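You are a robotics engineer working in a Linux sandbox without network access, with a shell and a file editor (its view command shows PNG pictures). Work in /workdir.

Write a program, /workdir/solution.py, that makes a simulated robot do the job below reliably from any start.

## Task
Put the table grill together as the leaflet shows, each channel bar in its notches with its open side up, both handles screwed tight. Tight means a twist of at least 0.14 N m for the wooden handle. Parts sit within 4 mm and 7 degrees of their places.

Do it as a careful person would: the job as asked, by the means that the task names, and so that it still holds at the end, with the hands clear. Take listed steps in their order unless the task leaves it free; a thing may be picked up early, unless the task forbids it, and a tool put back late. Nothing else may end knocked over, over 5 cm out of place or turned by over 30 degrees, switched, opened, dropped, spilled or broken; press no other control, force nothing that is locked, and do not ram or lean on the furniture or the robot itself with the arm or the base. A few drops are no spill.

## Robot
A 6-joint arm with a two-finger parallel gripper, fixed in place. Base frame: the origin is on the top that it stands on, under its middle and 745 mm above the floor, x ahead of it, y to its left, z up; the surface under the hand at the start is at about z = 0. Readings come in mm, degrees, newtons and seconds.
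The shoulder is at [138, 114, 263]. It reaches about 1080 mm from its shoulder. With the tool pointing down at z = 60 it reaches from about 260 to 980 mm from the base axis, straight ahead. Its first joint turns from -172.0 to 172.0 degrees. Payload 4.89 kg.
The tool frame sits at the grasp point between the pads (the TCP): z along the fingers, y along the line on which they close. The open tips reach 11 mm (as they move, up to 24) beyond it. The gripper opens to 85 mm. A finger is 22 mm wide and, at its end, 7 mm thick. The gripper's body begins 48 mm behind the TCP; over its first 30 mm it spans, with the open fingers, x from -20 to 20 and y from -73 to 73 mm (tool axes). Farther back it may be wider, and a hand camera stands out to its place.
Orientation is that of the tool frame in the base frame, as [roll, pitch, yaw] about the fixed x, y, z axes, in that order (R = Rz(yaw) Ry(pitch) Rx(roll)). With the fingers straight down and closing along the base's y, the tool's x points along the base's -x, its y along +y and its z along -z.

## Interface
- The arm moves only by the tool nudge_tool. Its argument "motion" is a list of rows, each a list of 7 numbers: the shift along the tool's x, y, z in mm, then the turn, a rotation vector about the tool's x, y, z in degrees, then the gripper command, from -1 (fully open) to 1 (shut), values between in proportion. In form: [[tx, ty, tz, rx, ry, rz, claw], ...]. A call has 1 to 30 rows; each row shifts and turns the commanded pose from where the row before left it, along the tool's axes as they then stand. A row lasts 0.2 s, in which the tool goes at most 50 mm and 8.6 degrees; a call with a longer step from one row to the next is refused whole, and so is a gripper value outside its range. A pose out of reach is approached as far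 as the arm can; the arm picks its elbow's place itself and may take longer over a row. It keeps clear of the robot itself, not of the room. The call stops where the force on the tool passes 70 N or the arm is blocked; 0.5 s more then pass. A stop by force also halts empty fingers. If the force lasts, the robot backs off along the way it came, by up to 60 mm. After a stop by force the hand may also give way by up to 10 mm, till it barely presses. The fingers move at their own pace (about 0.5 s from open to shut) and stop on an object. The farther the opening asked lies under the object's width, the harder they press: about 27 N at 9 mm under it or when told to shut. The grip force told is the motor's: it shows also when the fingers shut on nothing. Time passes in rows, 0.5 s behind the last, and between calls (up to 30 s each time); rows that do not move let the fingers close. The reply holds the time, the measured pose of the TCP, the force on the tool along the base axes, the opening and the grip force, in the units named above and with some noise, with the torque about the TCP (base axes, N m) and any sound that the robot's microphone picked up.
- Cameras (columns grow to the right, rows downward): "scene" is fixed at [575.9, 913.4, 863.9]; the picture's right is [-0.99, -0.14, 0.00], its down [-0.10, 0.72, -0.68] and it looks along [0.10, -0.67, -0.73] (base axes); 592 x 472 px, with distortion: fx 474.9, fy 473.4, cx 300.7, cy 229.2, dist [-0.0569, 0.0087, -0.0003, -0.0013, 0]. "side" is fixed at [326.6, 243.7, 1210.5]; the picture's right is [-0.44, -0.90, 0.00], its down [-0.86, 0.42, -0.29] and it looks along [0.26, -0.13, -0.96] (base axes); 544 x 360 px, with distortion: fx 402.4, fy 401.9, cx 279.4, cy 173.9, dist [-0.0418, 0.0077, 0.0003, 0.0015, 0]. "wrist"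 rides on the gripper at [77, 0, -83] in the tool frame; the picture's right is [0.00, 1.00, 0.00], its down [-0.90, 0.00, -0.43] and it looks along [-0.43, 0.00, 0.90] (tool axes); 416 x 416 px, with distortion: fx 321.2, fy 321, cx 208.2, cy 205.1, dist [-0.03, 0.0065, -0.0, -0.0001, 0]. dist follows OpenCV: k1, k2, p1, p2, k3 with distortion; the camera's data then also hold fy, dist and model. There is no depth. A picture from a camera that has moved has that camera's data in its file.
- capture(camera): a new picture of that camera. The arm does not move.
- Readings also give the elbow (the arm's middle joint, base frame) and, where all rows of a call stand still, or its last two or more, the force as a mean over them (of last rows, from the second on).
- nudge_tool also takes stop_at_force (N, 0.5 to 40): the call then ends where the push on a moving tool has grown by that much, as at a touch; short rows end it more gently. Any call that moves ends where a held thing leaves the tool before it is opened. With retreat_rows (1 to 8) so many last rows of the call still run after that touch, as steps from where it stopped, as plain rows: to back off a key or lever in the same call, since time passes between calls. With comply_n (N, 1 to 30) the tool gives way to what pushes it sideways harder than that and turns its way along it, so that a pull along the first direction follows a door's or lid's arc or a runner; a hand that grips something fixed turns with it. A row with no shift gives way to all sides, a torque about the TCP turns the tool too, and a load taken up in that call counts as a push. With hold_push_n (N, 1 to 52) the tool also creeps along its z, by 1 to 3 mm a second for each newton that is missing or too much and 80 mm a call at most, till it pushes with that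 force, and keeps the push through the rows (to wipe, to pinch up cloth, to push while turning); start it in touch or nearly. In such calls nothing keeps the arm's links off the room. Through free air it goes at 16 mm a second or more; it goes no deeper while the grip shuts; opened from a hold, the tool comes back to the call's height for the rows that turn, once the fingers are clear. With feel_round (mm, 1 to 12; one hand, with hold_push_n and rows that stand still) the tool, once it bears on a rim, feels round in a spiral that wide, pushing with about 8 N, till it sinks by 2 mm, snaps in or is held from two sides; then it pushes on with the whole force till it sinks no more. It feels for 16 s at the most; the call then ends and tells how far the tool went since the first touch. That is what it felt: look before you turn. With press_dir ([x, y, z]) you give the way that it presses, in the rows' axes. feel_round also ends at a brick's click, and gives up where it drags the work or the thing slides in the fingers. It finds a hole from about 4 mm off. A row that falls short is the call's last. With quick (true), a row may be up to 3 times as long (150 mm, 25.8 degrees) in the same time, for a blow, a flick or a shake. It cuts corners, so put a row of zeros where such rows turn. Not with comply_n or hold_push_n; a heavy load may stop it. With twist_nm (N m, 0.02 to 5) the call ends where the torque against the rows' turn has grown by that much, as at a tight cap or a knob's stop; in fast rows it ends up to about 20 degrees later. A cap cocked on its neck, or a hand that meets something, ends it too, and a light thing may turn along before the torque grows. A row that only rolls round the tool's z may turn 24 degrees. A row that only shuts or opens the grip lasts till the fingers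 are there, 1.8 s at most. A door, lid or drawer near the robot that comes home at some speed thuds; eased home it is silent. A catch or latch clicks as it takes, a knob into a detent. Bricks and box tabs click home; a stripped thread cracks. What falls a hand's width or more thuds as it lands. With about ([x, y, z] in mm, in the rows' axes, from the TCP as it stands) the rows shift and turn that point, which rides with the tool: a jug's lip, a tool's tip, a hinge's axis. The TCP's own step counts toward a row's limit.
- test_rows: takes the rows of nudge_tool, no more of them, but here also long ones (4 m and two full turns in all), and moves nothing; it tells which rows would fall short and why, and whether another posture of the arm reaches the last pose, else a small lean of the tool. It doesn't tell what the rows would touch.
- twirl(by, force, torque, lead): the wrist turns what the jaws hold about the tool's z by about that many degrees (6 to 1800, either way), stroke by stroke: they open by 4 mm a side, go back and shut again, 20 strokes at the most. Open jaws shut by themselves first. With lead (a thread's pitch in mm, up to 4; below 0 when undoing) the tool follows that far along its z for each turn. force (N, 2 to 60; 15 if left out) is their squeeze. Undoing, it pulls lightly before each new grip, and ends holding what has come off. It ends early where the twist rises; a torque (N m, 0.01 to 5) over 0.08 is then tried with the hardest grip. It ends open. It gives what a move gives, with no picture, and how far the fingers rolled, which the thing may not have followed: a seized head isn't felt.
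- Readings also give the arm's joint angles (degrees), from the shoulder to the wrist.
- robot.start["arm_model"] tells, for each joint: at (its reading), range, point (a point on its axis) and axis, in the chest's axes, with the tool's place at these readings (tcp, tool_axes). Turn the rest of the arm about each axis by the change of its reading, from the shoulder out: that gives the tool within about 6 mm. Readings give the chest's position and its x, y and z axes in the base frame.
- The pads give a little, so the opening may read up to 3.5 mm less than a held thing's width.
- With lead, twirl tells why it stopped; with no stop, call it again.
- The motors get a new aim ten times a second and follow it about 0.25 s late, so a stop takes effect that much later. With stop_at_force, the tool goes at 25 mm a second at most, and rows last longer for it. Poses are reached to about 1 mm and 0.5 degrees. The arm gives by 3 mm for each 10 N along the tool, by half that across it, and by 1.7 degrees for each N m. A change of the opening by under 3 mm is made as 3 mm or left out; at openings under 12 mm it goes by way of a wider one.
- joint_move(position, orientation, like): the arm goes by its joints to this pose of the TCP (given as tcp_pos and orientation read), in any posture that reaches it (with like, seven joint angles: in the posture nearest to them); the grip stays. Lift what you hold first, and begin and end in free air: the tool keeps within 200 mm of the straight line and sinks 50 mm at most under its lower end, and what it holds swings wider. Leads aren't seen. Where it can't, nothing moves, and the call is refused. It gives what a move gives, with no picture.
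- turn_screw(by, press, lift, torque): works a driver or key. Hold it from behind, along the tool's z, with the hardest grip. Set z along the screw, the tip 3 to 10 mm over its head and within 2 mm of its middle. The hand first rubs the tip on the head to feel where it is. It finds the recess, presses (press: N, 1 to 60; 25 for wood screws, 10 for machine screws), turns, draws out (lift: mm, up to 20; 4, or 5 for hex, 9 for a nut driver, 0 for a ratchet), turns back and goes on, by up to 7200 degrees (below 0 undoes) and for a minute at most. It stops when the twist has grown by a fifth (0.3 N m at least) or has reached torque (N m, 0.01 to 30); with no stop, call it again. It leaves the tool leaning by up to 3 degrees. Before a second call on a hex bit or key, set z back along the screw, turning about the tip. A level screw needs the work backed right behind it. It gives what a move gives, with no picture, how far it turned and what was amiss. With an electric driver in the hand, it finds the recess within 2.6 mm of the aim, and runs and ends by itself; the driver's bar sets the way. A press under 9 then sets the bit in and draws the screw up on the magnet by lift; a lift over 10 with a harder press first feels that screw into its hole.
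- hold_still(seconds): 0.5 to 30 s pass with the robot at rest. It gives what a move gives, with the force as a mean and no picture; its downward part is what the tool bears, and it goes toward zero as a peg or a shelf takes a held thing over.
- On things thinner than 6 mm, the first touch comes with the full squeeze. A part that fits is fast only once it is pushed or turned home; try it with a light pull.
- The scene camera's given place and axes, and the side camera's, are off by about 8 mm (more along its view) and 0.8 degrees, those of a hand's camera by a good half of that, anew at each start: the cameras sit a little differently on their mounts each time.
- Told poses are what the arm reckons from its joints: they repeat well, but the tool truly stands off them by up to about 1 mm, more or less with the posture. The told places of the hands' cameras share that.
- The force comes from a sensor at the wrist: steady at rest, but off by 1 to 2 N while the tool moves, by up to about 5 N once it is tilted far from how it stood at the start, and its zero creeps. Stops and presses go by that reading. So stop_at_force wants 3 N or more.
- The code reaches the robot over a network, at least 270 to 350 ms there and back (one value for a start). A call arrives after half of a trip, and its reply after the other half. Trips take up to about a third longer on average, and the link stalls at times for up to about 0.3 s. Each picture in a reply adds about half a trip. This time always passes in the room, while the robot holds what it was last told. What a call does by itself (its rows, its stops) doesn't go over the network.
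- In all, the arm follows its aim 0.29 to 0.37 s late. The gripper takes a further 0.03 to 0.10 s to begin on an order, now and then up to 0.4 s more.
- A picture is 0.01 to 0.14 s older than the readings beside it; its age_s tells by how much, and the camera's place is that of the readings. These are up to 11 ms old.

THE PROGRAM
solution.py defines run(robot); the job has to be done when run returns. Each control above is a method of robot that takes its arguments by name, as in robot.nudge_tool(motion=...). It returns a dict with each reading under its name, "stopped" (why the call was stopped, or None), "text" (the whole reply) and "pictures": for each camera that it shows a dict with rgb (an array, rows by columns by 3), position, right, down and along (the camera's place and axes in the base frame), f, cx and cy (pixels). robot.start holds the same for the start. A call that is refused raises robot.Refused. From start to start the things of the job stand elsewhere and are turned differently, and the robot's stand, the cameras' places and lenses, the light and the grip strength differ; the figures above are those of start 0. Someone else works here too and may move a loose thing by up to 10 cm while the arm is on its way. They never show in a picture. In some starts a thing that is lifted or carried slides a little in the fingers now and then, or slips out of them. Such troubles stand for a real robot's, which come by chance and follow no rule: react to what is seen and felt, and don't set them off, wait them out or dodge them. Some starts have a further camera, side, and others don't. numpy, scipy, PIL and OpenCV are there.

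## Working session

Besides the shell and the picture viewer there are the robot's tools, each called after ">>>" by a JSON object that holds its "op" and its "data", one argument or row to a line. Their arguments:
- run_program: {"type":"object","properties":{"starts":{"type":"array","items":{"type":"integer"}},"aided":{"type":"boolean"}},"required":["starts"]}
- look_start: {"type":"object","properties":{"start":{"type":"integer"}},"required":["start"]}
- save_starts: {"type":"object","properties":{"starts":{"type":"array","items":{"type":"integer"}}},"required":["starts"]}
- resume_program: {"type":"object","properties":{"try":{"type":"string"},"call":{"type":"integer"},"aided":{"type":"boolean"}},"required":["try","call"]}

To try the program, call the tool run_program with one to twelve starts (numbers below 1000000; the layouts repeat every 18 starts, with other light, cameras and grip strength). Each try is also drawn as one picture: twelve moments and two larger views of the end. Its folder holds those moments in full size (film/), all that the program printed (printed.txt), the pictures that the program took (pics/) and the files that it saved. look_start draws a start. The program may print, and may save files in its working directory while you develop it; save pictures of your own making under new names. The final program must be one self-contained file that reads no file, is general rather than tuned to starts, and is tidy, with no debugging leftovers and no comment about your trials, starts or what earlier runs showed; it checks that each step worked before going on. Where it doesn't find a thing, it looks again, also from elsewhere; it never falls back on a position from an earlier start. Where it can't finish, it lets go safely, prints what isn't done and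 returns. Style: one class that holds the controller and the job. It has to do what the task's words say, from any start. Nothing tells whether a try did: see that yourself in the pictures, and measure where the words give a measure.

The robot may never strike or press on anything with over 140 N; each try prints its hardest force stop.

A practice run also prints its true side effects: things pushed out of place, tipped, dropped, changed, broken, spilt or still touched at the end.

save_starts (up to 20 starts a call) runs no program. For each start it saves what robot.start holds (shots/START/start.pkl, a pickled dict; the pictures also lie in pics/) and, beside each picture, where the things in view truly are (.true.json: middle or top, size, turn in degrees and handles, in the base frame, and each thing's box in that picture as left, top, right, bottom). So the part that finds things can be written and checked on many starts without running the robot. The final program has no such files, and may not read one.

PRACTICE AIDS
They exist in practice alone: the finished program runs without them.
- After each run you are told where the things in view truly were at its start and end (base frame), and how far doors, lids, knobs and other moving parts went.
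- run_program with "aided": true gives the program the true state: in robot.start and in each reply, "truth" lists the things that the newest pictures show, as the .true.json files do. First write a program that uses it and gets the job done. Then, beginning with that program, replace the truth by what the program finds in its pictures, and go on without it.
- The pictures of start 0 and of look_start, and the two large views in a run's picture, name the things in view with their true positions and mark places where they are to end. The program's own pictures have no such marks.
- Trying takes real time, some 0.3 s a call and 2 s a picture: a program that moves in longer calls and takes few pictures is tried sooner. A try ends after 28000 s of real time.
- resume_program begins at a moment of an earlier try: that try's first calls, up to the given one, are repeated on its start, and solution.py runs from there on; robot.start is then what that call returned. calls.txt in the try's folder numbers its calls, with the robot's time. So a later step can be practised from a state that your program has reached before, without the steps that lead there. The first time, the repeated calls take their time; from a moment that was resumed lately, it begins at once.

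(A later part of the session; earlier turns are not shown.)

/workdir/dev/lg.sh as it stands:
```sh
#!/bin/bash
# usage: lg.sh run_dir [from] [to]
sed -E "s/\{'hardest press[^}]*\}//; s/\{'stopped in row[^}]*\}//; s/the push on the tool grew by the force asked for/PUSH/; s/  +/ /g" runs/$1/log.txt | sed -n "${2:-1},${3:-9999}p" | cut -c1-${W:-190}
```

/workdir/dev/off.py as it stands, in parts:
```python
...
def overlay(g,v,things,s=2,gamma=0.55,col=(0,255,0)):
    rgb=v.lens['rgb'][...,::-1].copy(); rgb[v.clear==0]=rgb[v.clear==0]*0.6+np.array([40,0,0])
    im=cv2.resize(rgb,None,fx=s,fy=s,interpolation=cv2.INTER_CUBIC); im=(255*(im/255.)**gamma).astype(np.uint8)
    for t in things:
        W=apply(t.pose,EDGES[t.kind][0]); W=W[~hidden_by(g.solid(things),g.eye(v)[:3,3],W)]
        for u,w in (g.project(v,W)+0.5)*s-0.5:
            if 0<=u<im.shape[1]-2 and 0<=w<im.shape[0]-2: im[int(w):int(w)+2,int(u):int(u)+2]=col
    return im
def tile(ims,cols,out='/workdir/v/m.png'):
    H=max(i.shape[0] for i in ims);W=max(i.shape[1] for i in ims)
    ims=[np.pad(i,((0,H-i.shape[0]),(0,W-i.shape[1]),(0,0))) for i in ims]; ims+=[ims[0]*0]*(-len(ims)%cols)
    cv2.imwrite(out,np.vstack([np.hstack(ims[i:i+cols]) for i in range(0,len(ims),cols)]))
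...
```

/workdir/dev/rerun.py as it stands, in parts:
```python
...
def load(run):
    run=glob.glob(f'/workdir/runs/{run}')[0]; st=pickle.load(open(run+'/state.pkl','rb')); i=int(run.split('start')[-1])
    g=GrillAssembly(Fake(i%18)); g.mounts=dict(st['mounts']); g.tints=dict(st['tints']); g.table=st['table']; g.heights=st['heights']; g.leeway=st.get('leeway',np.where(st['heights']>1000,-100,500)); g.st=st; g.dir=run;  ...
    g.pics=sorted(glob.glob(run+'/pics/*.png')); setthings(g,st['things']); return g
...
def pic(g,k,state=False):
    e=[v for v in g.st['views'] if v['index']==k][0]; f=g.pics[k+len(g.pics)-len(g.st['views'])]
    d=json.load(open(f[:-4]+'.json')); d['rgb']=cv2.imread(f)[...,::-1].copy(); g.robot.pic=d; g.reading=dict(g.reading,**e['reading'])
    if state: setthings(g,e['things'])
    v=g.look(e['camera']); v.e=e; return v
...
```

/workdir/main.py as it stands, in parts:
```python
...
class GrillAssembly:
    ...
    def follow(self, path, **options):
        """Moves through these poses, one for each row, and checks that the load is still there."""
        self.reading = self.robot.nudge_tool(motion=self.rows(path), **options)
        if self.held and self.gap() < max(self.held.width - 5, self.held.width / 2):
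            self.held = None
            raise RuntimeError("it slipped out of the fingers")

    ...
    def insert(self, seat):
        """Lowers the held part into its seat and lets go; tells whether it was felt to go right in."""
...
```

```bash
cd /workdir; for s in 0 1 3 9; do grep -B3 -A1 "feel_round" runs/017_start$s/log.txt | grep -A4 "held bar" | sed -E "s/the push on the tool grew by the force asked for/PUSH/; s/  +/ /g; s/'stop_at_force=//; s/nudge_tool//; s/\{'the tool went since the first touch'//" | grep -v "^--" | cut -c1-200; done | head -70
```

```text
[318 603s p69] held bar ERR [ 0.2 0.9 -0.4] 0.4 tilt 2 fb ERR [ 0.2 0.6 -0.5] 0.3 tilt 0
[321 610s p69]  [4'] row 9: PUSH [645.9, 170.9, 133.4] F [0.6, -0.3, -0.8] [0.06, 0.09, 0.01] gap 16.8 
[322 628s p69]  ['feel_round=5'] [643.8, 176.5, 127.7] F [-5.8, -5.2, 8.9] [-0.13, 0.06, 0.04] gap 16.8 : [-2.3, 5.4, -1.2]} 
[322 628s p69] lowered bar [-5.5 2.3 -0.8 -0. -0.3 -0.5]
[343 665s p73] held bar ERR [1.8 0.8 0.7] 0.2 tilt 3 fb ERR [ 0.2 0.9 -0.5] 0.3 tilt 0
[346 672s p73]  [4'] row 8: PUSH [644.6, 172.0, 136.2] F [0.5, 0.4, 0.1] [-0.02, 0.02, 0.01] gap 16.8 
[347 690s p73]  ['feel_round=5'] [644.7, 172.8, 129.2] F [-4.5, -0.6, 9.2] [0.03, 0.08, 0.04] gap 16.8 : [-0.1, 1.2, -1.2]} 
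[347 690s p73] lowered bar [-1.4 0.7 -0.1 -0.1 -0.1 -0.6]
[428 842s p88] held bar ERR [ 1.1 -0.2 -0.1] 0.4 tilt 3 fb ERR [ 0. 0.9 -0.5] 0.2 tilt 0
[431 848s p88]  [4'] row 9: PUSH [572.8, 108.7, 134.9] F [0.0, 0.1, -1.2] [0.01, 0.01, -0.02] gap 16.8 
[432 866s p88]  ['feel_round=5'] [568.7, 111.2, 128.0] F [4.4, 1.7, 4.0] [0.16, 0.05, -0.01] gap 16.8 : [-4.2, 2.8, -1.5]} 
[432 866s p88] lowered bar [-4.3 -1.5 -0.9 0.4 0.1 0.6]
[537 1065s p107] held bar ERR [-0.5 0.2 0.6] 1.0 tilt 3 fb ERR [ 0.1 0.9 -0.5] 0.3 tilt 0
[540 1072s p107]  [4'] row 9: PUSH [504.7, 40.8, 136.6] F [-0.1, -0.5, -1.1] [-0.01, 0.06, -0.01] gap 16.8 
[541 1080s p107]  ['feel_round=5'] row 5: it sank and bears again, or is held from two sides [503.8, 38.6, 131.8] F [0.1, 0.5, -0.1] [-0.04, -0.03, 0.0] gap 16.8 : [-0.7, -2.6, -0.7]} 
[541 1080s p107] lowered bar [-1. 2.2 -0.2 -0.6 -0. 0.3]
[296 559s p67] held bar ERR [ 0.2 -0.4 -0.4] 0.1 tilt 3 fb ERR [ 0.1 -0.3 -0.5] 0.0 tilt 0
[299 567s p67]  [4'] row 10: PUSH [480.1, -328.1, 133.9] F [-0.6, 0.6, -0.3] [-0.05, -0.03, 0.02] gap 16.8 
[300 575s p67]  ['feel_round=5'] row 5: it sank and bears again, or is held from two sides [477.6, -327.7, 128.6] F [0.8, 0.6, 1.1] [0.01, 0.05, -0.01] gap 16.8 : [-3.1, 0.4, -0.4]} 
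[300 575s p67] lowered bar [-0.3 -1.9 -0.4 0.8 -0.1 -0. ]
[409 790s p87] held bar ERR [-0.1 0.2 0.3] -0.1 tilt 3 fb ERR [ 0.5 -0.1 -0.5] -0.1 tilt 0
[412 797s p87]  [4'] row 9: PUSH [351.2, -328.5, 133.1] F [0.1, -0.2, 0.1] [0.06, -0.13, 0.02] gap 16.8 
[413 815s p87]  ['feel_round=5'] [350.5, -324.6, 126.6] F [4.8, -4.1, 6.8] [0.05, -0.09, 0.24] gap 17.1 : [-0.6, 3.8, -1.6]} 
[413 815s p87] lowered bar [ 4. 0.3 -1.4 -0.7 -0.1 -1.2]
[438 852s p91] held bar ERR [0.6 1.1 0.5] -0.1 tilt 3 fb ERR [ 0.5 -0.4 -0.5] 0.0 tilt 0
[441 859s p91]  [4'] row 10: PUSH [351.5, -331.1, 135.4] F [0.0, 0.0, 0.2] [0.0, -0.01, -0.01] gap 16.8 
[442 877s p91]  ['feel_round=5'] [350.3, -320.5, 129.0] F [2.0, -3.3, 8.8] [0.04, -0.04, 0.13] gap 17.1 : [-1.3, 10.7, -1.7]} 
[442 877s p91] lowered bar [10.8 0.9 -0.9 -1.2 -0.1 -1. ]
[492 967s p100] held bar ERR [ 0.9 0.3 -0. ] 0.5 tilt 2 fb ERR [ 0.2 0. -0.5] -0.2 tilt 0
[495 974s p100]  [4'] row 9: PUSH [319.7, -328.4, 134.2] F [0.0, 0.2, 0.5] [-0.02, 0.01, -0.01] gap 16.8 
[496 981s p100]  ['feel_round=5'] row 5: it sank and bears again, or is held from two sides [317.8, -330.3, 129.1] F [1.1, -0.2, 1.7] [0.06, -0.01, -0.05] gap 16.8 : [-2.1, -1.5, -0.5]} 
[496 981s p100] lowered bar [-2.2 1.6 -0.6 -0.7 0.2 0.6]
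[521 1034s p105] held bar ERR [ 0.7 -1. 0.3] 0.1 tilt 3 fb ERR [ 0.5 -0.3 -0.5] -0.0 tilt 0
[524 1041s p105]  [4'] row 8: PUSH [287.5, -332.4, 136.3] F [-1.5, -0.1, 1.7] [-0.06, -0.04, -0.01] gap 16.8 
[525 1044s p105]  ['feel_round=5'] row 5: it sank and bears again, or is held from two sides [287.0, -331.9, 131.1] F [0.1, 0.8, 3.0] [-0.03, 0.0, 0.0] gap 16.8 : [-0.3, 0.5, -5.2]} 
[525 1044s p105] lowered bar [-0.3 -1.1 -0.2 0. 0.3 0. ]
[271 517s p62] held bar ERR [-0.6 0.2 -0.5] -0.1 tilt 3 fb ERR [-0. 0.7 -0.5] 0.9 tilt 0
[274 525s p62]  [4'] row 9: PUSH [599.2, -345.6, 134.3] F [0.1, 0.5, -1.6] [-0.1, -0.01, -0.01] gap 16.7 
[275 532s p62]  ['feel_round=5'] row 5: it sank and bears again, or is held from two sides [596.5, -344.3, 128.8] F [0.3, -0.5, 0.6] [0.05, -0.01, 0.04] gap 17.3 : [-2.9, 1.6, -0.3]} 
[275 532s p62] lowered bar [ 1.4 2. -0.1 -0.3 -0.4 -1.1]
[385 755s p82] held bar ERR [0.1 0.7 0.7] -0.2 tilt 3 fb ERR [ 1.2 1. -0.5] 0.7 tilt 0
[388 762s p82]  [4'] row 9: PUSH [470.1, -322.8, 134.5] F [-0.3, -0.4, -1.2] [0.07, -0.07, 0.0] gap 16.7 
[389 769s p82]  ['feel_round=5'] row 5: it sank and bears again, or is held from two sides [473.1, -322.0, 128.7] F [-1.1, -0.3, 0.4] [0.04, -0.09, 0.04] gap 16.7 : [3.4, 1.0, -0.4]} 
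[389 769s p82] lowered bar [-1. 3.5 0.1 -0.5 -0.2 -0.6]
[414 819s p87] held bar ERR [ 0.4 -0. -0.7] 0.5 tilt 3 fb ERR [ 0.5 0.4 -0.5] 0.6 tilt 0
[417 827s p87]  [4'] row 8: PUSH [438.1, -325.9, 137.6] F [-0.2, 0.0, 0.6] [-0.04, -0.03, 0.02] gap 16.7 
[418 830s p87]  ['feel_round=5'] row 5: it sank and bears again, or is held from two sides [439.6, -325.5, 130.6] F [-0.5, 0.1, 2.1] [-0.12, -0.11, 0.01] gap 16.7 : [0.4, 1.1, -5.3]} 
[418 830s p87] lowered bar [ 0.4 -1.5 -0.5 -0.1 0.1 -0.7]
[443 884s p92] held bar ERR [-0.4 -0.8 1. ] 0.9 tilt 3 fb ERR [ 1.5 0.7 -0.5] 0.6 tilt 0
[446 891s p92]  [4'] row 8: PUSH [406.6, -309.3, 137.5] F [1.9, -0.3, 3.9] [-0.17, -0.15, 0.08] gap 17.3 
[447 894s p92]  ['feel_round=5'] row 5: it sank and bears again, or is held from two sides [407.2, -309.2, 131.9] F [0.3, 0.1, 3.1] [-0.01, -0.04, 0.03] gap 16.7 : [0.6, 0.3, -5.7]} 
[447 894s p92] lowered bar [-0. -1.3 0.6 0. -0.2 -0.6]
[235 486s p49] held bar ERR [-0.5 0.2 -0.5] 0.2 tilt 3 fb ERR [ 0.6 0.2 -0.5] 0.1 tilt 0
[238 493s p49]  [4'] row 8: PUSH [479.1, -328.6, 133.1] F [-0.2, 0.8, -1.4] [-0.12, -0.03, 0.02] gap 16.7 
[239 511s p49]  ['feel_round=5'] [479.1, -326.3, 127.5] F [-3.8, 2.7, 8.1] [0.0, 0.01, -0.03] gap 16.7 : [0.4, 2.9, -1.0]} 
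[239 511s p49] lowered bar [-1.9 -0.1 -0.8 -0.2 -0.2 0.6]
[383 808s p74] held bar ERR [1.4 0.7 0.5] 0.1 tilt 3 fb ERR [ 0.3 0.4 -0.5] 0.0 tilt 0
[386 816s p74]  [4'] row 9: PUSH [320.3, -333.8, 135.4] F [-0.5, 0.2, -0.6] [-0.06, 0.02, 0.04] gap 16.7 
[387 834s p74]  ['feel_round=5'] [320.8, -326.7, 129.7] F [-5.0, 1.4, 6.5] [0.18, 0.07, -0.02] gap 16.7 : [0.4, 7.5, -1.1]} 
[387 834s p74] lowered bar [ 7.5 0. -0.3 0.2 -0.9 1. ]
[410 871s p78] held bar ERR [-0.6 0.3 0.6] 0.1 tilt 3 fb ERR [ 0.4 0.7 -0.5] 0.0 tilt 0
[413 879s p78]  [4'] row 8: PUSH [319.5, -333.9, 137.0] F [0.6, 0.3, -0.5] [-0.11, -0.07, 0.05] gap 16.7 
[414 897s p78]  ['feel_round=5'] [318.4, -329.7, 129.9] F [3.9, 0.8, 7.9] [-0.16, -0.06, 0.18] gap 16.7 : [-1.2, 4.4, -1.4]} 
[414 897s p78] lowered bar [ 4.2 0.9 -0.4 -0.3 -0. 0.5]
[441 936s p82] held bar ERR [ 0.8 0.4 -0. ] -0.1 tilt 3 fb ERR [ 0.4 0.5 -0.5] -0.0 tilt 0
[444 943s p82]  [4'] row 9: PUSH [319.6, -333.2, 136.9] F [0.0, 0.5, -0.8] [-0.1, 0.0, 0.01] gap 16.7 
[445 961s p82]  ['feel_round=5'] [320.6, -329.2, 130.4] F [-3.0, 1.4, 5.9] [-0.12, 0.05, 0.04] gap 16.7 : [1.1, 4.7, -1.5]} 
[445 961s p82] lowered bar [ 4.6 -1.1 -0.8 -0.6 -0.4 0.3]
[495 1054s p91] held bar ERR [-0.9 0.2 0.3] -0.1 tilt 3 fb ERR [ 0.3 0.7 -0.5] 0.0 tilt 0
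[498 1061s p91]  [4'] row 9: PUSH [287.9, -356.1, 138.8] F [1.2, 0.5, -0.8] [-0.13, 0.0, -0.02] gap 16.7 
```

```bash
cd /workdir; for s in 0 1 2 3 9; do echo "== $s"; grep -E "fit shield|held shield|fit rack" runs/017_start$s/log.txt | sed -E "s/  +/ /g" | cut -c1-150 | tail -8; done
```

```text
== 0
[194 361s p47] fit rack 1 q=0.61 moved [0.7 1.3 0. 0. 0. 0.1] no truth
[223 415s p52] fit rack 1 q=0.60 moved [-4.5 0.8 0. 0. 0. 0.6] no truth
[250 464s p57] fit rack 1 q=0.55 moved [0.3 1.8 0. 0. 0. 0.1] no truth
[250 464s p57] fit shield 1 q=0.69 moved [-0.5 -0.5 0. -0.2 0. 0. ] ERR [-4.1 0.8 0. ] -0.2 tilt 0
[256 471s p58] fit shield 1 q=0.73 moved [ 0. -0.7 -0. -0. -0. -0. ] ERR [-4.1 0. -0. ] -0.2 tilt 0
[263 488s p59] fit shield 1 q=0.56 moved [ 0. -0.6 0.2 -0. -0.1 -0. ] ERR [-3. 0.8 0.6] 0.5 tilt 0
[263 488s p59] held shield ERR [-3. 1.4 0.4] 0.5 tilt 0 fb ERR [-0.3 0.9 -0.5] 0.4 tilt 0
[276 520s p61] fit shield 2 q=0.72 moved [ 0.4 -0.5 0.1 -0.1 0. -0. ] ERR [-0.5 0.6 -0.4] 0.4 tilt 0
== 1
[164 313s p37] fit rack 1 q=0.63 moved [ 0.2 0.9 0. 0. 0. -0. ] no truth
[164 313s p37] fit shield 1 q=0.65 moved [ 0.4 0.1 0. 0.2 -0. -0.7] ERR [-4.4 1.2 0. ] 0.3 tilt 0
[170 321s p38] fit shield 1 q=0.67 moved [ 0.1 -0.5 -0.1 -0. -0. -0.2] ERR [-4.3 0.6 -0.1] 0.1 tilt 0
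[177 338s p39] fit shield 1 q=0.53 moved [ 0. -0.4 0.2 0. 0. -0. ] ERR [-3.8 0.3 0.1] 0.3 tilt 0
[177 338s p39] held shield ERR [-3.8 0.7 -0.1] 0.3 tilt 0 fb ERR [ 0.9 -0.4 -0.5] 0.1 tilt 0
[190 370s p41] fit shield 2 q=0.61 moved [-1.2 -0.4 -0.2 -0.1 -0. 0.2] ERR [ 0.9 -0.4 -0.7] 0.2 tilt 0
[252 464s p59] fit rack 11 q=0.58 moved [-1.1 1.9 0. 0. 0. -0.2] 
[252 464s p59] fit shield 11 q=0.17 moved [ 4.1 -2. 0. 2.5 -0. -0.2] 
== 2
[108 214s p27] fit rack 1 q=0.63 moved [ 0. -0.6 0. 0. 0. -0.1] no truth
[136 264s p32] fit rack 1 q=0.60 moved [-1.5 -0.1 0. 0. 0. 0.3] no truth
[332 642s p65] fit rack 1 q=0.59 moved [0.4 1.6 0. 0. 0. 0.1] no truth
[332 642s p65] fit shield 1 q=0.58 moved [ 0.1 -0.1 0. 0.2 0. 0.2] ERR [-5.9 1. 0. ] 0.2 tilt 0
[338 649s p66] fit shield 1 q=0.69 moved [ 0. -0.2 -0. -0. -0. -0. ] ERR [-5.9 0.8 -0. ] 0.2 tilt 0
[345 666s p67] fit shield 1 q=0.69 moved [ 0.1 -0.3 0.1 0. -0.3 0. ] ERR [-6.5 0.4 -0.3] -0.4 tilt 0
[345 666s p67] held shield ERR [-6.3 0.6 -0.4] -0.4 tilt 0 fb ERR [ 0.5 0.1 -0.5] 0.2 tilt 0
[358 703s p69] fit shield 2 q=0.65 moved [-0.8 -0.6 -0. -0.3 -0. 0.3] ERR [ 1. -0.1 -0.5] 0.3 tilt 0
== 3
[164 318s p37] fit rack 1 q=0.57 moved [0.1 1.5 0. 0. 0. 0.3] no truth
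[164 318s p37] fit shield 1 q=0.64 moved [ 0.1 -1.6 0. -0.1 -0. 0. ] ERR [-5.4 0.6 0. ] -0.1 tilt 0
[170 326s p38] fit shield 1 q=0.68 moved [-0. -0.3 -0.1 0. -0. -0. ] ERR [-5.4 0.2 -0. ] -0.1 tilt 0
[177 343s p39] fit shield 1 q=0.73 moved [ 0.2 -0.2 -0. -0. -0.4 -0. ] ERR [-4.9 0.2 -0.3] -0.3 tilt 0
[177 343s p39] held shield ERR [-4.8 0.4 -0.3] -0.3 tilt 0 fb ERR [ 0.6 0.7 -0.5] 0.5 tilt 0
[190 382s p41] fit shield 2 q=0.66 moved [ 0.5 -0.4 0.2 -0.3 -0. 0.1] ERR [ 0.2 0.6 -0.3] 0.4 tilt 0
[251 480s p59] fit rack 11 q=0.45 moved [ 1. -0. 0. 0. 0. -0.7] 
[251 480s p59] fit shield 11 q=0.27 moved [-6.7 -2.4 0. 3.5 0. -0.1] 
== 9
[109 221s p27] fit rack 1 q=0.55 moved [ 0.9 0.4 0. 0. 0. -0.1] no truth
[137 273s p32] fit rack 1 q=0.55 moved [ 2.9 -1.6 0. 0. 0. 0.2] no truth
[164 324s p37] fit rack 1 q=0.54 moved [ 0.5 0.5 0. 0. 0. -0.1] no truth
[164 324s p37] fit shield 1 q=0.62 moved [-0.1 -0.8 0. -0.3 0. -0.3] ERR [2.8 0.1 0. ] 0.3 tilt 0
[170 332s p38] fit shield 1 q=0.68 moved [ 0. -0.3 -0. 0. -0. -0.1] ERR [ 2.9 -0.2 -0. ] 0.3 tilt 0
[177 349s p39] fit shield 1 q=0.66 moved [ 0. -0. 0. -0. -0.2 0. ] ERR [ 2.3 -0.5 -0.3] 0.4 tilt 0
[177 349s p39] held shield ERR [ 2.4 -0.5 -0.3] 0.4 tilt 0 fb ERR [ 0.2 0.2 -0.5] 0.1 tilt 0
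[190 380s p41] fit shield 2 q=0.66 moved [-0.5 -0.7 -0.6 -0.4 -0.1 0.3] ERR [-1.1 0.1 -1.1] 0.3 tilt 0
```

```bash
cd /workdir; python3 - <<'E'
import re,glob,numpy as np
np.set_printoptions(precision=2,suppress=True,linewidth=200)
rows={}
for f in sorted(glob.glob('runs/017*/log.txt')):
    for l in open(f):
        m=re.search(r'fit (\w+) (\d) q=(\S+) moved \[([^\]]*)\] ERR \[([^\]]*)\] (\S+)',l)
        if m: rows.setdefault((m[1],m[2]),[]).append([float(m[3]),*map(float,m[5].split()),float(m[6])])
for k,v in sorted(rows.items()):
    v=np.array(v); print(k,len(v),'qmin %.2f med %.2f'%(v[:,0].min(),np.median(v[:,0])),'mean',v[:,1:].mean(0),'std',v[:,1:].std(0),'max',abs(v[:,1:]).max(0))
E
```

```text
('bar', '1') 97 qmin 0.31 med 0.60 mean [-0.   -0.1   0.39  0.18] std [0.77 0.65 0.53 0.31] max [3.  1.9 1.9 1. ]
('bar', '2') 47 qmin 0.51 med 0.62 mean [ 0.02 -0.01  0.17  0.22] std [0.74 0.49 0.45 0.3 ] max [1.9 1.7 1.5 0.8]
('firebox', '1') 94 qmin 0.40 med 0.58 mean [ 0.27  0.45 -0.61  0.23] std [1.17 1.45 0.22 0.28] max [6.9 7.  1.5 1. ]
('firebox', '2') 79 qmin 0.48 med 0.54 mean [ 0.56  0.33 -0.5   0.19] std [0.33 0.47 0.   0.2 ] max [1.5 1.1 0.5 0.7]
('firebox', '4') 30 qmin 0.52 med 0.59 mean [ 0.17  0.25 -0.5   0.17] std [0.25 0.42 0.   0.32] max [0.6 1.1 0.5 0.9]
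('gutter', '1') 10 qmin 0.56 med 0.60 mean [-0.08  0.52 -0.15  0.15] std [0.59 0.93 0.84 0.27] max [1.3 2.8 2.  0.5]
('gutter', '2') 5 qmin 0.50 med 0.54 mean [ 0.5  -0.06 -0.32  0.22] std [0.57 0.55 0.5  0.25] max [1.2 0.8 0.8 0.5]
('pan', '1') 19 qmin 0.48 med 0.54 mean [ 0.21 -0.24  0.41 -0.13] std [2.07 0.88 1.18 0.35] max [6.  1.9 3.6 0.8]
('pan', '2') 5 qmin 0.49 med 0.55 mean [0.5  0.58 0.4  0.1 ] std [1.14 0.34 0.24 0.34] max [1.8 1.1 0.8 0.5]
('rail', '1') 44 qmin 0.37 med 0.59 mean [ 0.1   0.86 -0.15  0.17] std [0.88 1.47 0.44 0.39] max [3.4 5.7 0.8 1.4]
('rail', '2') 17 qmin 0.34 med 0.53 mean [0.07 1.66 0.17 0.34] std [0.49 1.53 0.34 0.18] max [1.3 4.  0.7 0.6]
('shield', '1') 15 qmin 0.53 med 0.67 mean [-3.31  0.42 -0.02  0.09] std [3.12 0.45 0.21 0.27] max [6.5 1.2 0.6 0.5]
('shield', '2') 5 qmin 0.61 med 0.66 mean [ 0.1   0.16 -0.6   0.32] std [0.81 0.39 0.28 0.07] max [1.1 0.6 1.1 0.4]
```

```bash
cd /workdir/dev; cat > /tmp/v1.py <<'E'
import sys; sys.path.insert(0,'/workdir/dev')
from rerun import *
ims=[]
for run,k in (('017_start2',65),('017_start3',37),('017_start0',57),('017_start1',37),('017_start1',17),('017_start1',18)):
    g=load(run); v=pic(g,k,True); g.mounts=dict(v.e['mounts'])
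    th=[t for t in g.things if t.kind in('shield','rack','pan')]
    ims.append(overlay(g,v,th,s=1.25))
tile(ims,3)
E
python3 /tmp/v1.py
```

```text
(no output)
```

View /workdir/v/m.png

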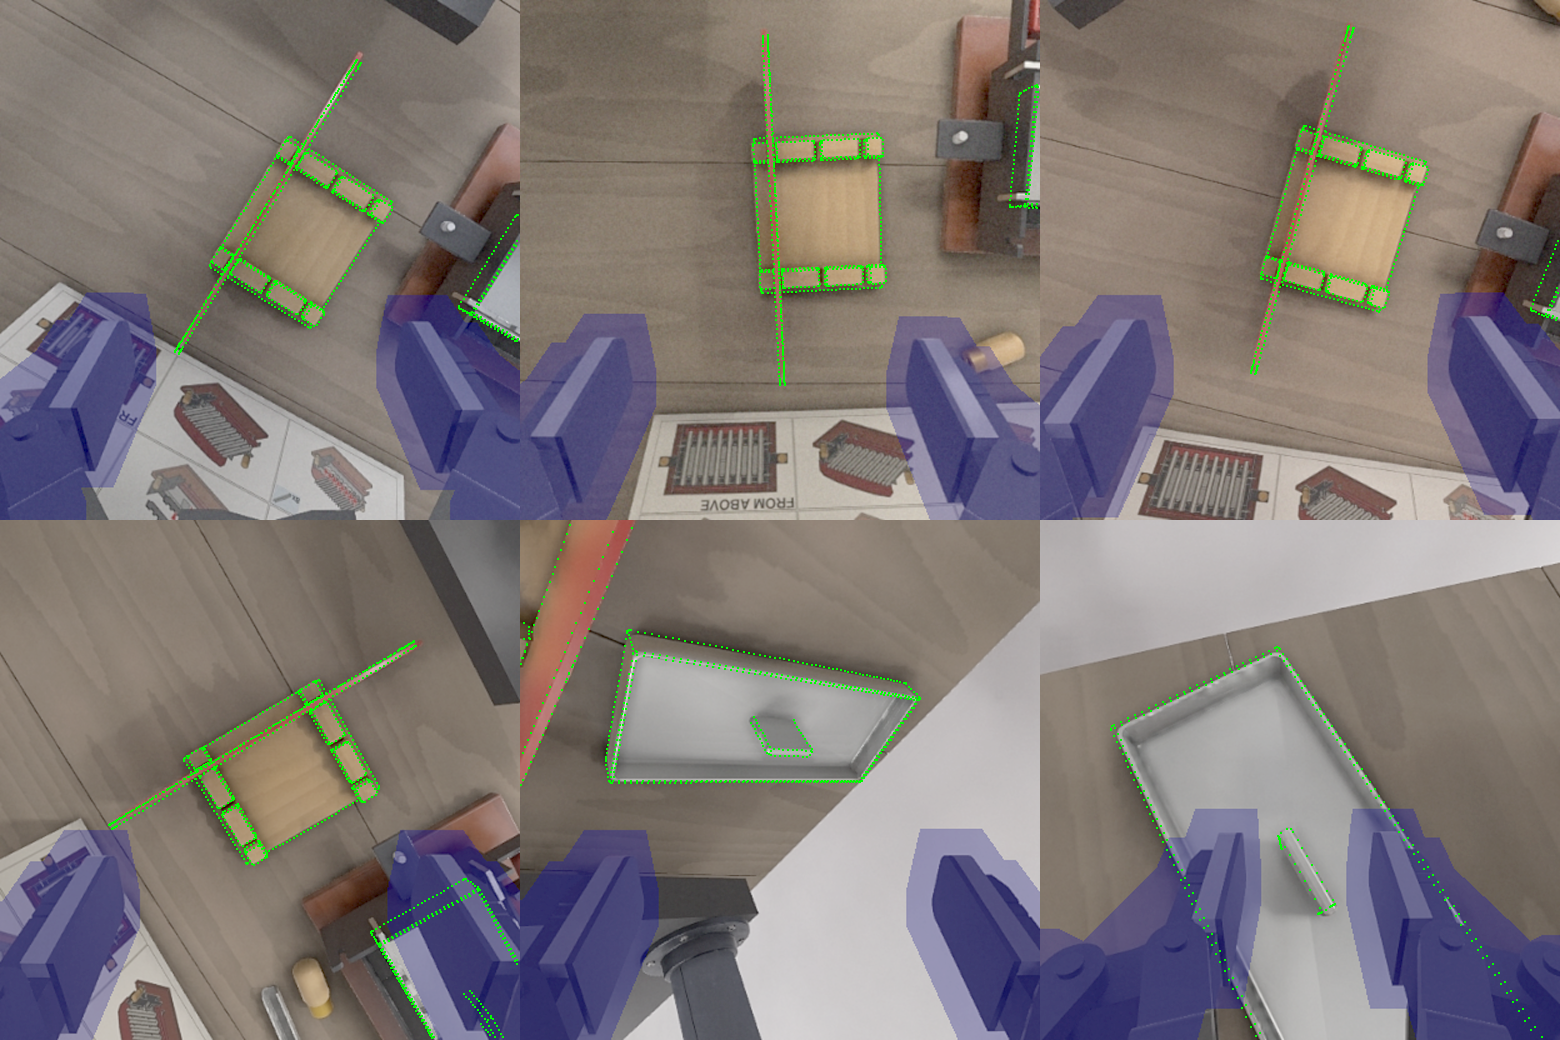

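```bash
cd /workdir; grep -n "did not shut" runs/017_start0/log.txt | head -1; n=$(grep -n "did not shut" runs/017_start0/log.txt | head -1 | cut -d: -f1); dev/lg.sh 017_start0 $((n-10)) $((n+3)); grep -E "locate pan" runs/017_start0/log.txt | cut -c1-150; echo; n=$(grep -n "met something" runs/017_start3/log.txt | head -1 | cut -d: -f1); dev/lg.sh 017_start3 $((n-8)) $((n+3)); grep -E "FIND bar" runs/017_start3/log.txt | head -4; grep -n -A6 -B3 "^20[0-9]" runs/017_start3/calls.txt | cut -c1-200 | head -30
```

```text
69:[83 165s p20] !! pick RuntimeError('the fingers did not shut on it')
[64 124s p18] PUT_DOWN
[70 139s p18] nudge_tool ['stop_at_force=4'] row 11: PUSH [494.8, 520.1, 36.8] F [-1.5, 0.3, 1.5] [-0.02, 0.04, 0.04] gap 16.8 
[70 139s p18] lowered bar [ 0.2 0.2 2.6 0.1 0.1 -0.1]
[72 144s p18] ADVANCE pan
[72 144s p18] FIND pan[ 299.7 -304.2 0. ]
[76 153s p19] locate pan [0.94, 0.34, 0.31] ERR [-2.1 0.8 -0. ] 2.0 tilt 0
[76 153s p19] fit pan 1 q=0.54 moved [ 0.3 -0.2 0. 0. 0. -1.5] ERR [-1.8 0.6 -0. ] 0.5 tilt 0
[78 153s p19] plan pan 2 cost 0.0 x 0 z 49 tilt 0 mis [0. 0. 0.] open 26 q [-72. 19. 143. 162. 90. -20.] [ -3. 27. 116. 142. 90. -44.] 0.1s
[78 153s p19] PICK pan[ 299.6 -303.8 0. ]
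[83 165s p20] shut 0.0 19.2 [0.3, -0.2, 0.4]
[83 165s p20] !! pick RuntimeError('the fingers did not shut on it')
[83 165s p20] !! advance RuntimeError('the fingers did not shut on it')
[83 165s p20] FREE_HAND
[85 170s p20] TAKE_STOCK
[37 46s p11]    locate pan [0.93, 0.54, 0.54, 0.48, 0.48, 0.48, 0.47, 0.46, 0.46, 0.44, 0.43] 
[52 85s p16]    locate pan [0.96, 0.53, 0.53, 0.48, 0.48, 0.48, 0.47, 0.47, 0.45, 0.44, 0.43] 
[76 153s p19]    locate pan [0.94, 0.34, 0.31] ERR [-2.1  0.8 -0. ] 2.0 tilt 0
[137 241s p36]    locate pan [0.97, 0.52, 0.52, 0.52, 0.5, 0.48, 0.47, 0.47, 0.47, 0.44, 0.44] 
[140 256s p37]    locate pan [0.95, 0.32] ERR [-1.5  1.8 -0. ] -1.0 tilt 0

[190 382s p41] fit shield 2 q=0.66 moved [ 0.5 -0.4 0.2 -0.3 -0. 0.1] ERR [ 0.2 0.6 -0.3] 0.4 tilt 0
[190 382s p41] ADVANCE bar
[190 382s p41] FIND bar[ 554.5 -530. 0. ]
[193 387s p42] locate bar [0.98, 0.2, 0.19, 0.31] ERR [-0.4 -1. 0. ] 1.7 tilt 0
[193 387s p42] fit bar 1 q=0.62 moved [-0. 0.7 0. 0. 0. -1.1] ERR [-0.4 -0.3 0. ] 0.6 tilt 0
[195 387s p42] plan bar 2 cost 0.0 x 0 z 33 tilt 0 mis [0. 0. 0.] open 32 q [-58. 49. 83. 132. 90. 77.] [ -43. 31. 101. 134. 92. -131.] 0.1s
[195 387s p42] PICK bar[ 553.9 -529.5 0. ]
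[200 402s p43] nudge_tool ['stop_at_force=6'] row 13: PUSH [554.4, -529.6, 39.3] F [-0.5, 0.2, 2.2] [0.0, -0.07, 0.0] gap 32.0 
[200 402s p43] !! pick RuntimeError('the fingers met something')
[200 402s p43] !! advance RuntimeError('the fingers met something')
[200 402s p43] FREE_HAND
[202 407s p43] TAKE_STOCK
[190 382s p41] FIND bar[ 554.5 -530.     0. ]
[251 480s p59] FIND bar[ 724.  -366.2    0. ]
[284 548s p64] FIND bar[ 543.6 -579.5    0. ]
[312 604s p69] FIND bar[ 839.5 -342.9    0. ]
197-197 395.9 s nudge_tool
198-198 397.9 s nudge_tool
199-199 398.2 s capture
200:200 402.1 s nudge_tool
201:201 403.4 s nudge_tool
202:202 406.8 s nudge_tool
203:203 408.4 s nudge_tool
204:204 408.8 s test_rows
205:205 412.2 s nudge_tool
206:206 412.6 s capture
207:207 413.1 s test_rows
208:208 416.4 s nudge_tool
209:209 416.8 s capture
210-210 417.3 s test_rows
211-211 420.4 s nudge_tool
212-212 420.7 s capture
213-213 421.2 s test_rows
214-214 424.1 s nudge_tool
215-215 424.4 s capture
```

```bash
cd /workdir/dev; cat > /tmp/v1.py <<'E'
import sys; sys.path.insert(0,'/workdir/dev')
from rerun import *
ims=[]
for run,k in (('017_start0',19),('017_start0',20),('017_start3',42),('017_start3',43)):
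    g=load(run); v=pic(g,k,True); g.mounts=dict(v.e['mounts'])
    th=[t for t in g.things if t.kind in('bar','pan')]
    ims.append(overlay(g,v,th,s=1))
    tr=v.e['truth']; tr=tr['things'] if isinstance(tr,dict) else tr
    print(run,k,[(t['name'],t['centre'],t['yaw']) for t in tr if t['name'] in('ember pan','channel bar')])
tile(ims,4)
E
python3 /tmp/v1.py
```

```text
017_start0 19 [('ember pan', [299.0, -302.0, 21.0], -53.0), ('channel bar', [741.0, 475.0, 8.0], -174.0), ('channel bar', [487.0, 451.0, 8.0], -105.0), ('channel bar', [854.0, 391.0, 8.0], -53.0), ('channel bar', [923.0, 193.0, 8.0], -34.0), ('channel bar', [817.0, 33.0, 8.0], 122.0), ('channel bar', [914.0, 336.0, 8.0], -61.0), ('channel bar', [584.0, 519.0, 8.0], -91.0), ('channel bar', [1046.0, 120.0, 8.0], 129.0)]
017_start0 20 [('ember pan', [281.0, -230.0, 21.0], -53.0), ('channel bar', [741.0, 475.0, 8.0], -174.0), ('channel bar', [487.0, 451.0, 8.0], -105.0), ('channel bar', [854.0, 391.0, 8.0], -53.0), ('channel bar', [923.0, 193.0, 8.0], -34.0), ('channel bar', [817.0, 33.0, 8.0], 122.0), ('channel bar', [914.0, 336.0, 8.0], -61.0), ('channel bar', [584.0, 519.0, 8.0], -91.0), ('channel bar', [1046.0, 120.0, 8.0], 129.0)]
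017_start3 42 [('ember pan', [488.0, -337.0, 61.0], 178.0), ('channel bar', [915.0, -203.0, 8.0], 140.0), ('channel bar', [724.0, -363.0, 8.0], 177.0), ('channel bar', [836.0, -340.0, 8.0], -83.0), ('channel bar', [861.0, -394.0, 8.0], -83.0), ('channel bar', [845.0, -448.0, 8.0], -81.0), ('channel bar', [554.0, -529.0, 8.0], 135.0), ('channel bar', [780.0, -643.0, 8.0], 99.0), ('channel bar', [866.0, -540.0, 8.0], 96.0)]
017_start3 43 [('ember pan', [488.0, -337.0, 61.0], 178.0), ('channel bar', [915.0, -203.0, 8.0], 140.0), ('channel bar', [724.0, -363.0, 8.0], 177.0), ('channel bar', [836.0, -340.0, 8.0], -83.0), ('channel bar', [861.0, -394.0, 8.0], -83.0), ('channel bar', [845.0, -448.0, 8.0], -81.0), ('channel bar', [554.0, -529.0, 8.0], 135.0), ('channel bar', [780.0, -643.0, 8.0], 99.0), ('channel bar', [866.0, -540.0, 8.0], 96.0)]
```

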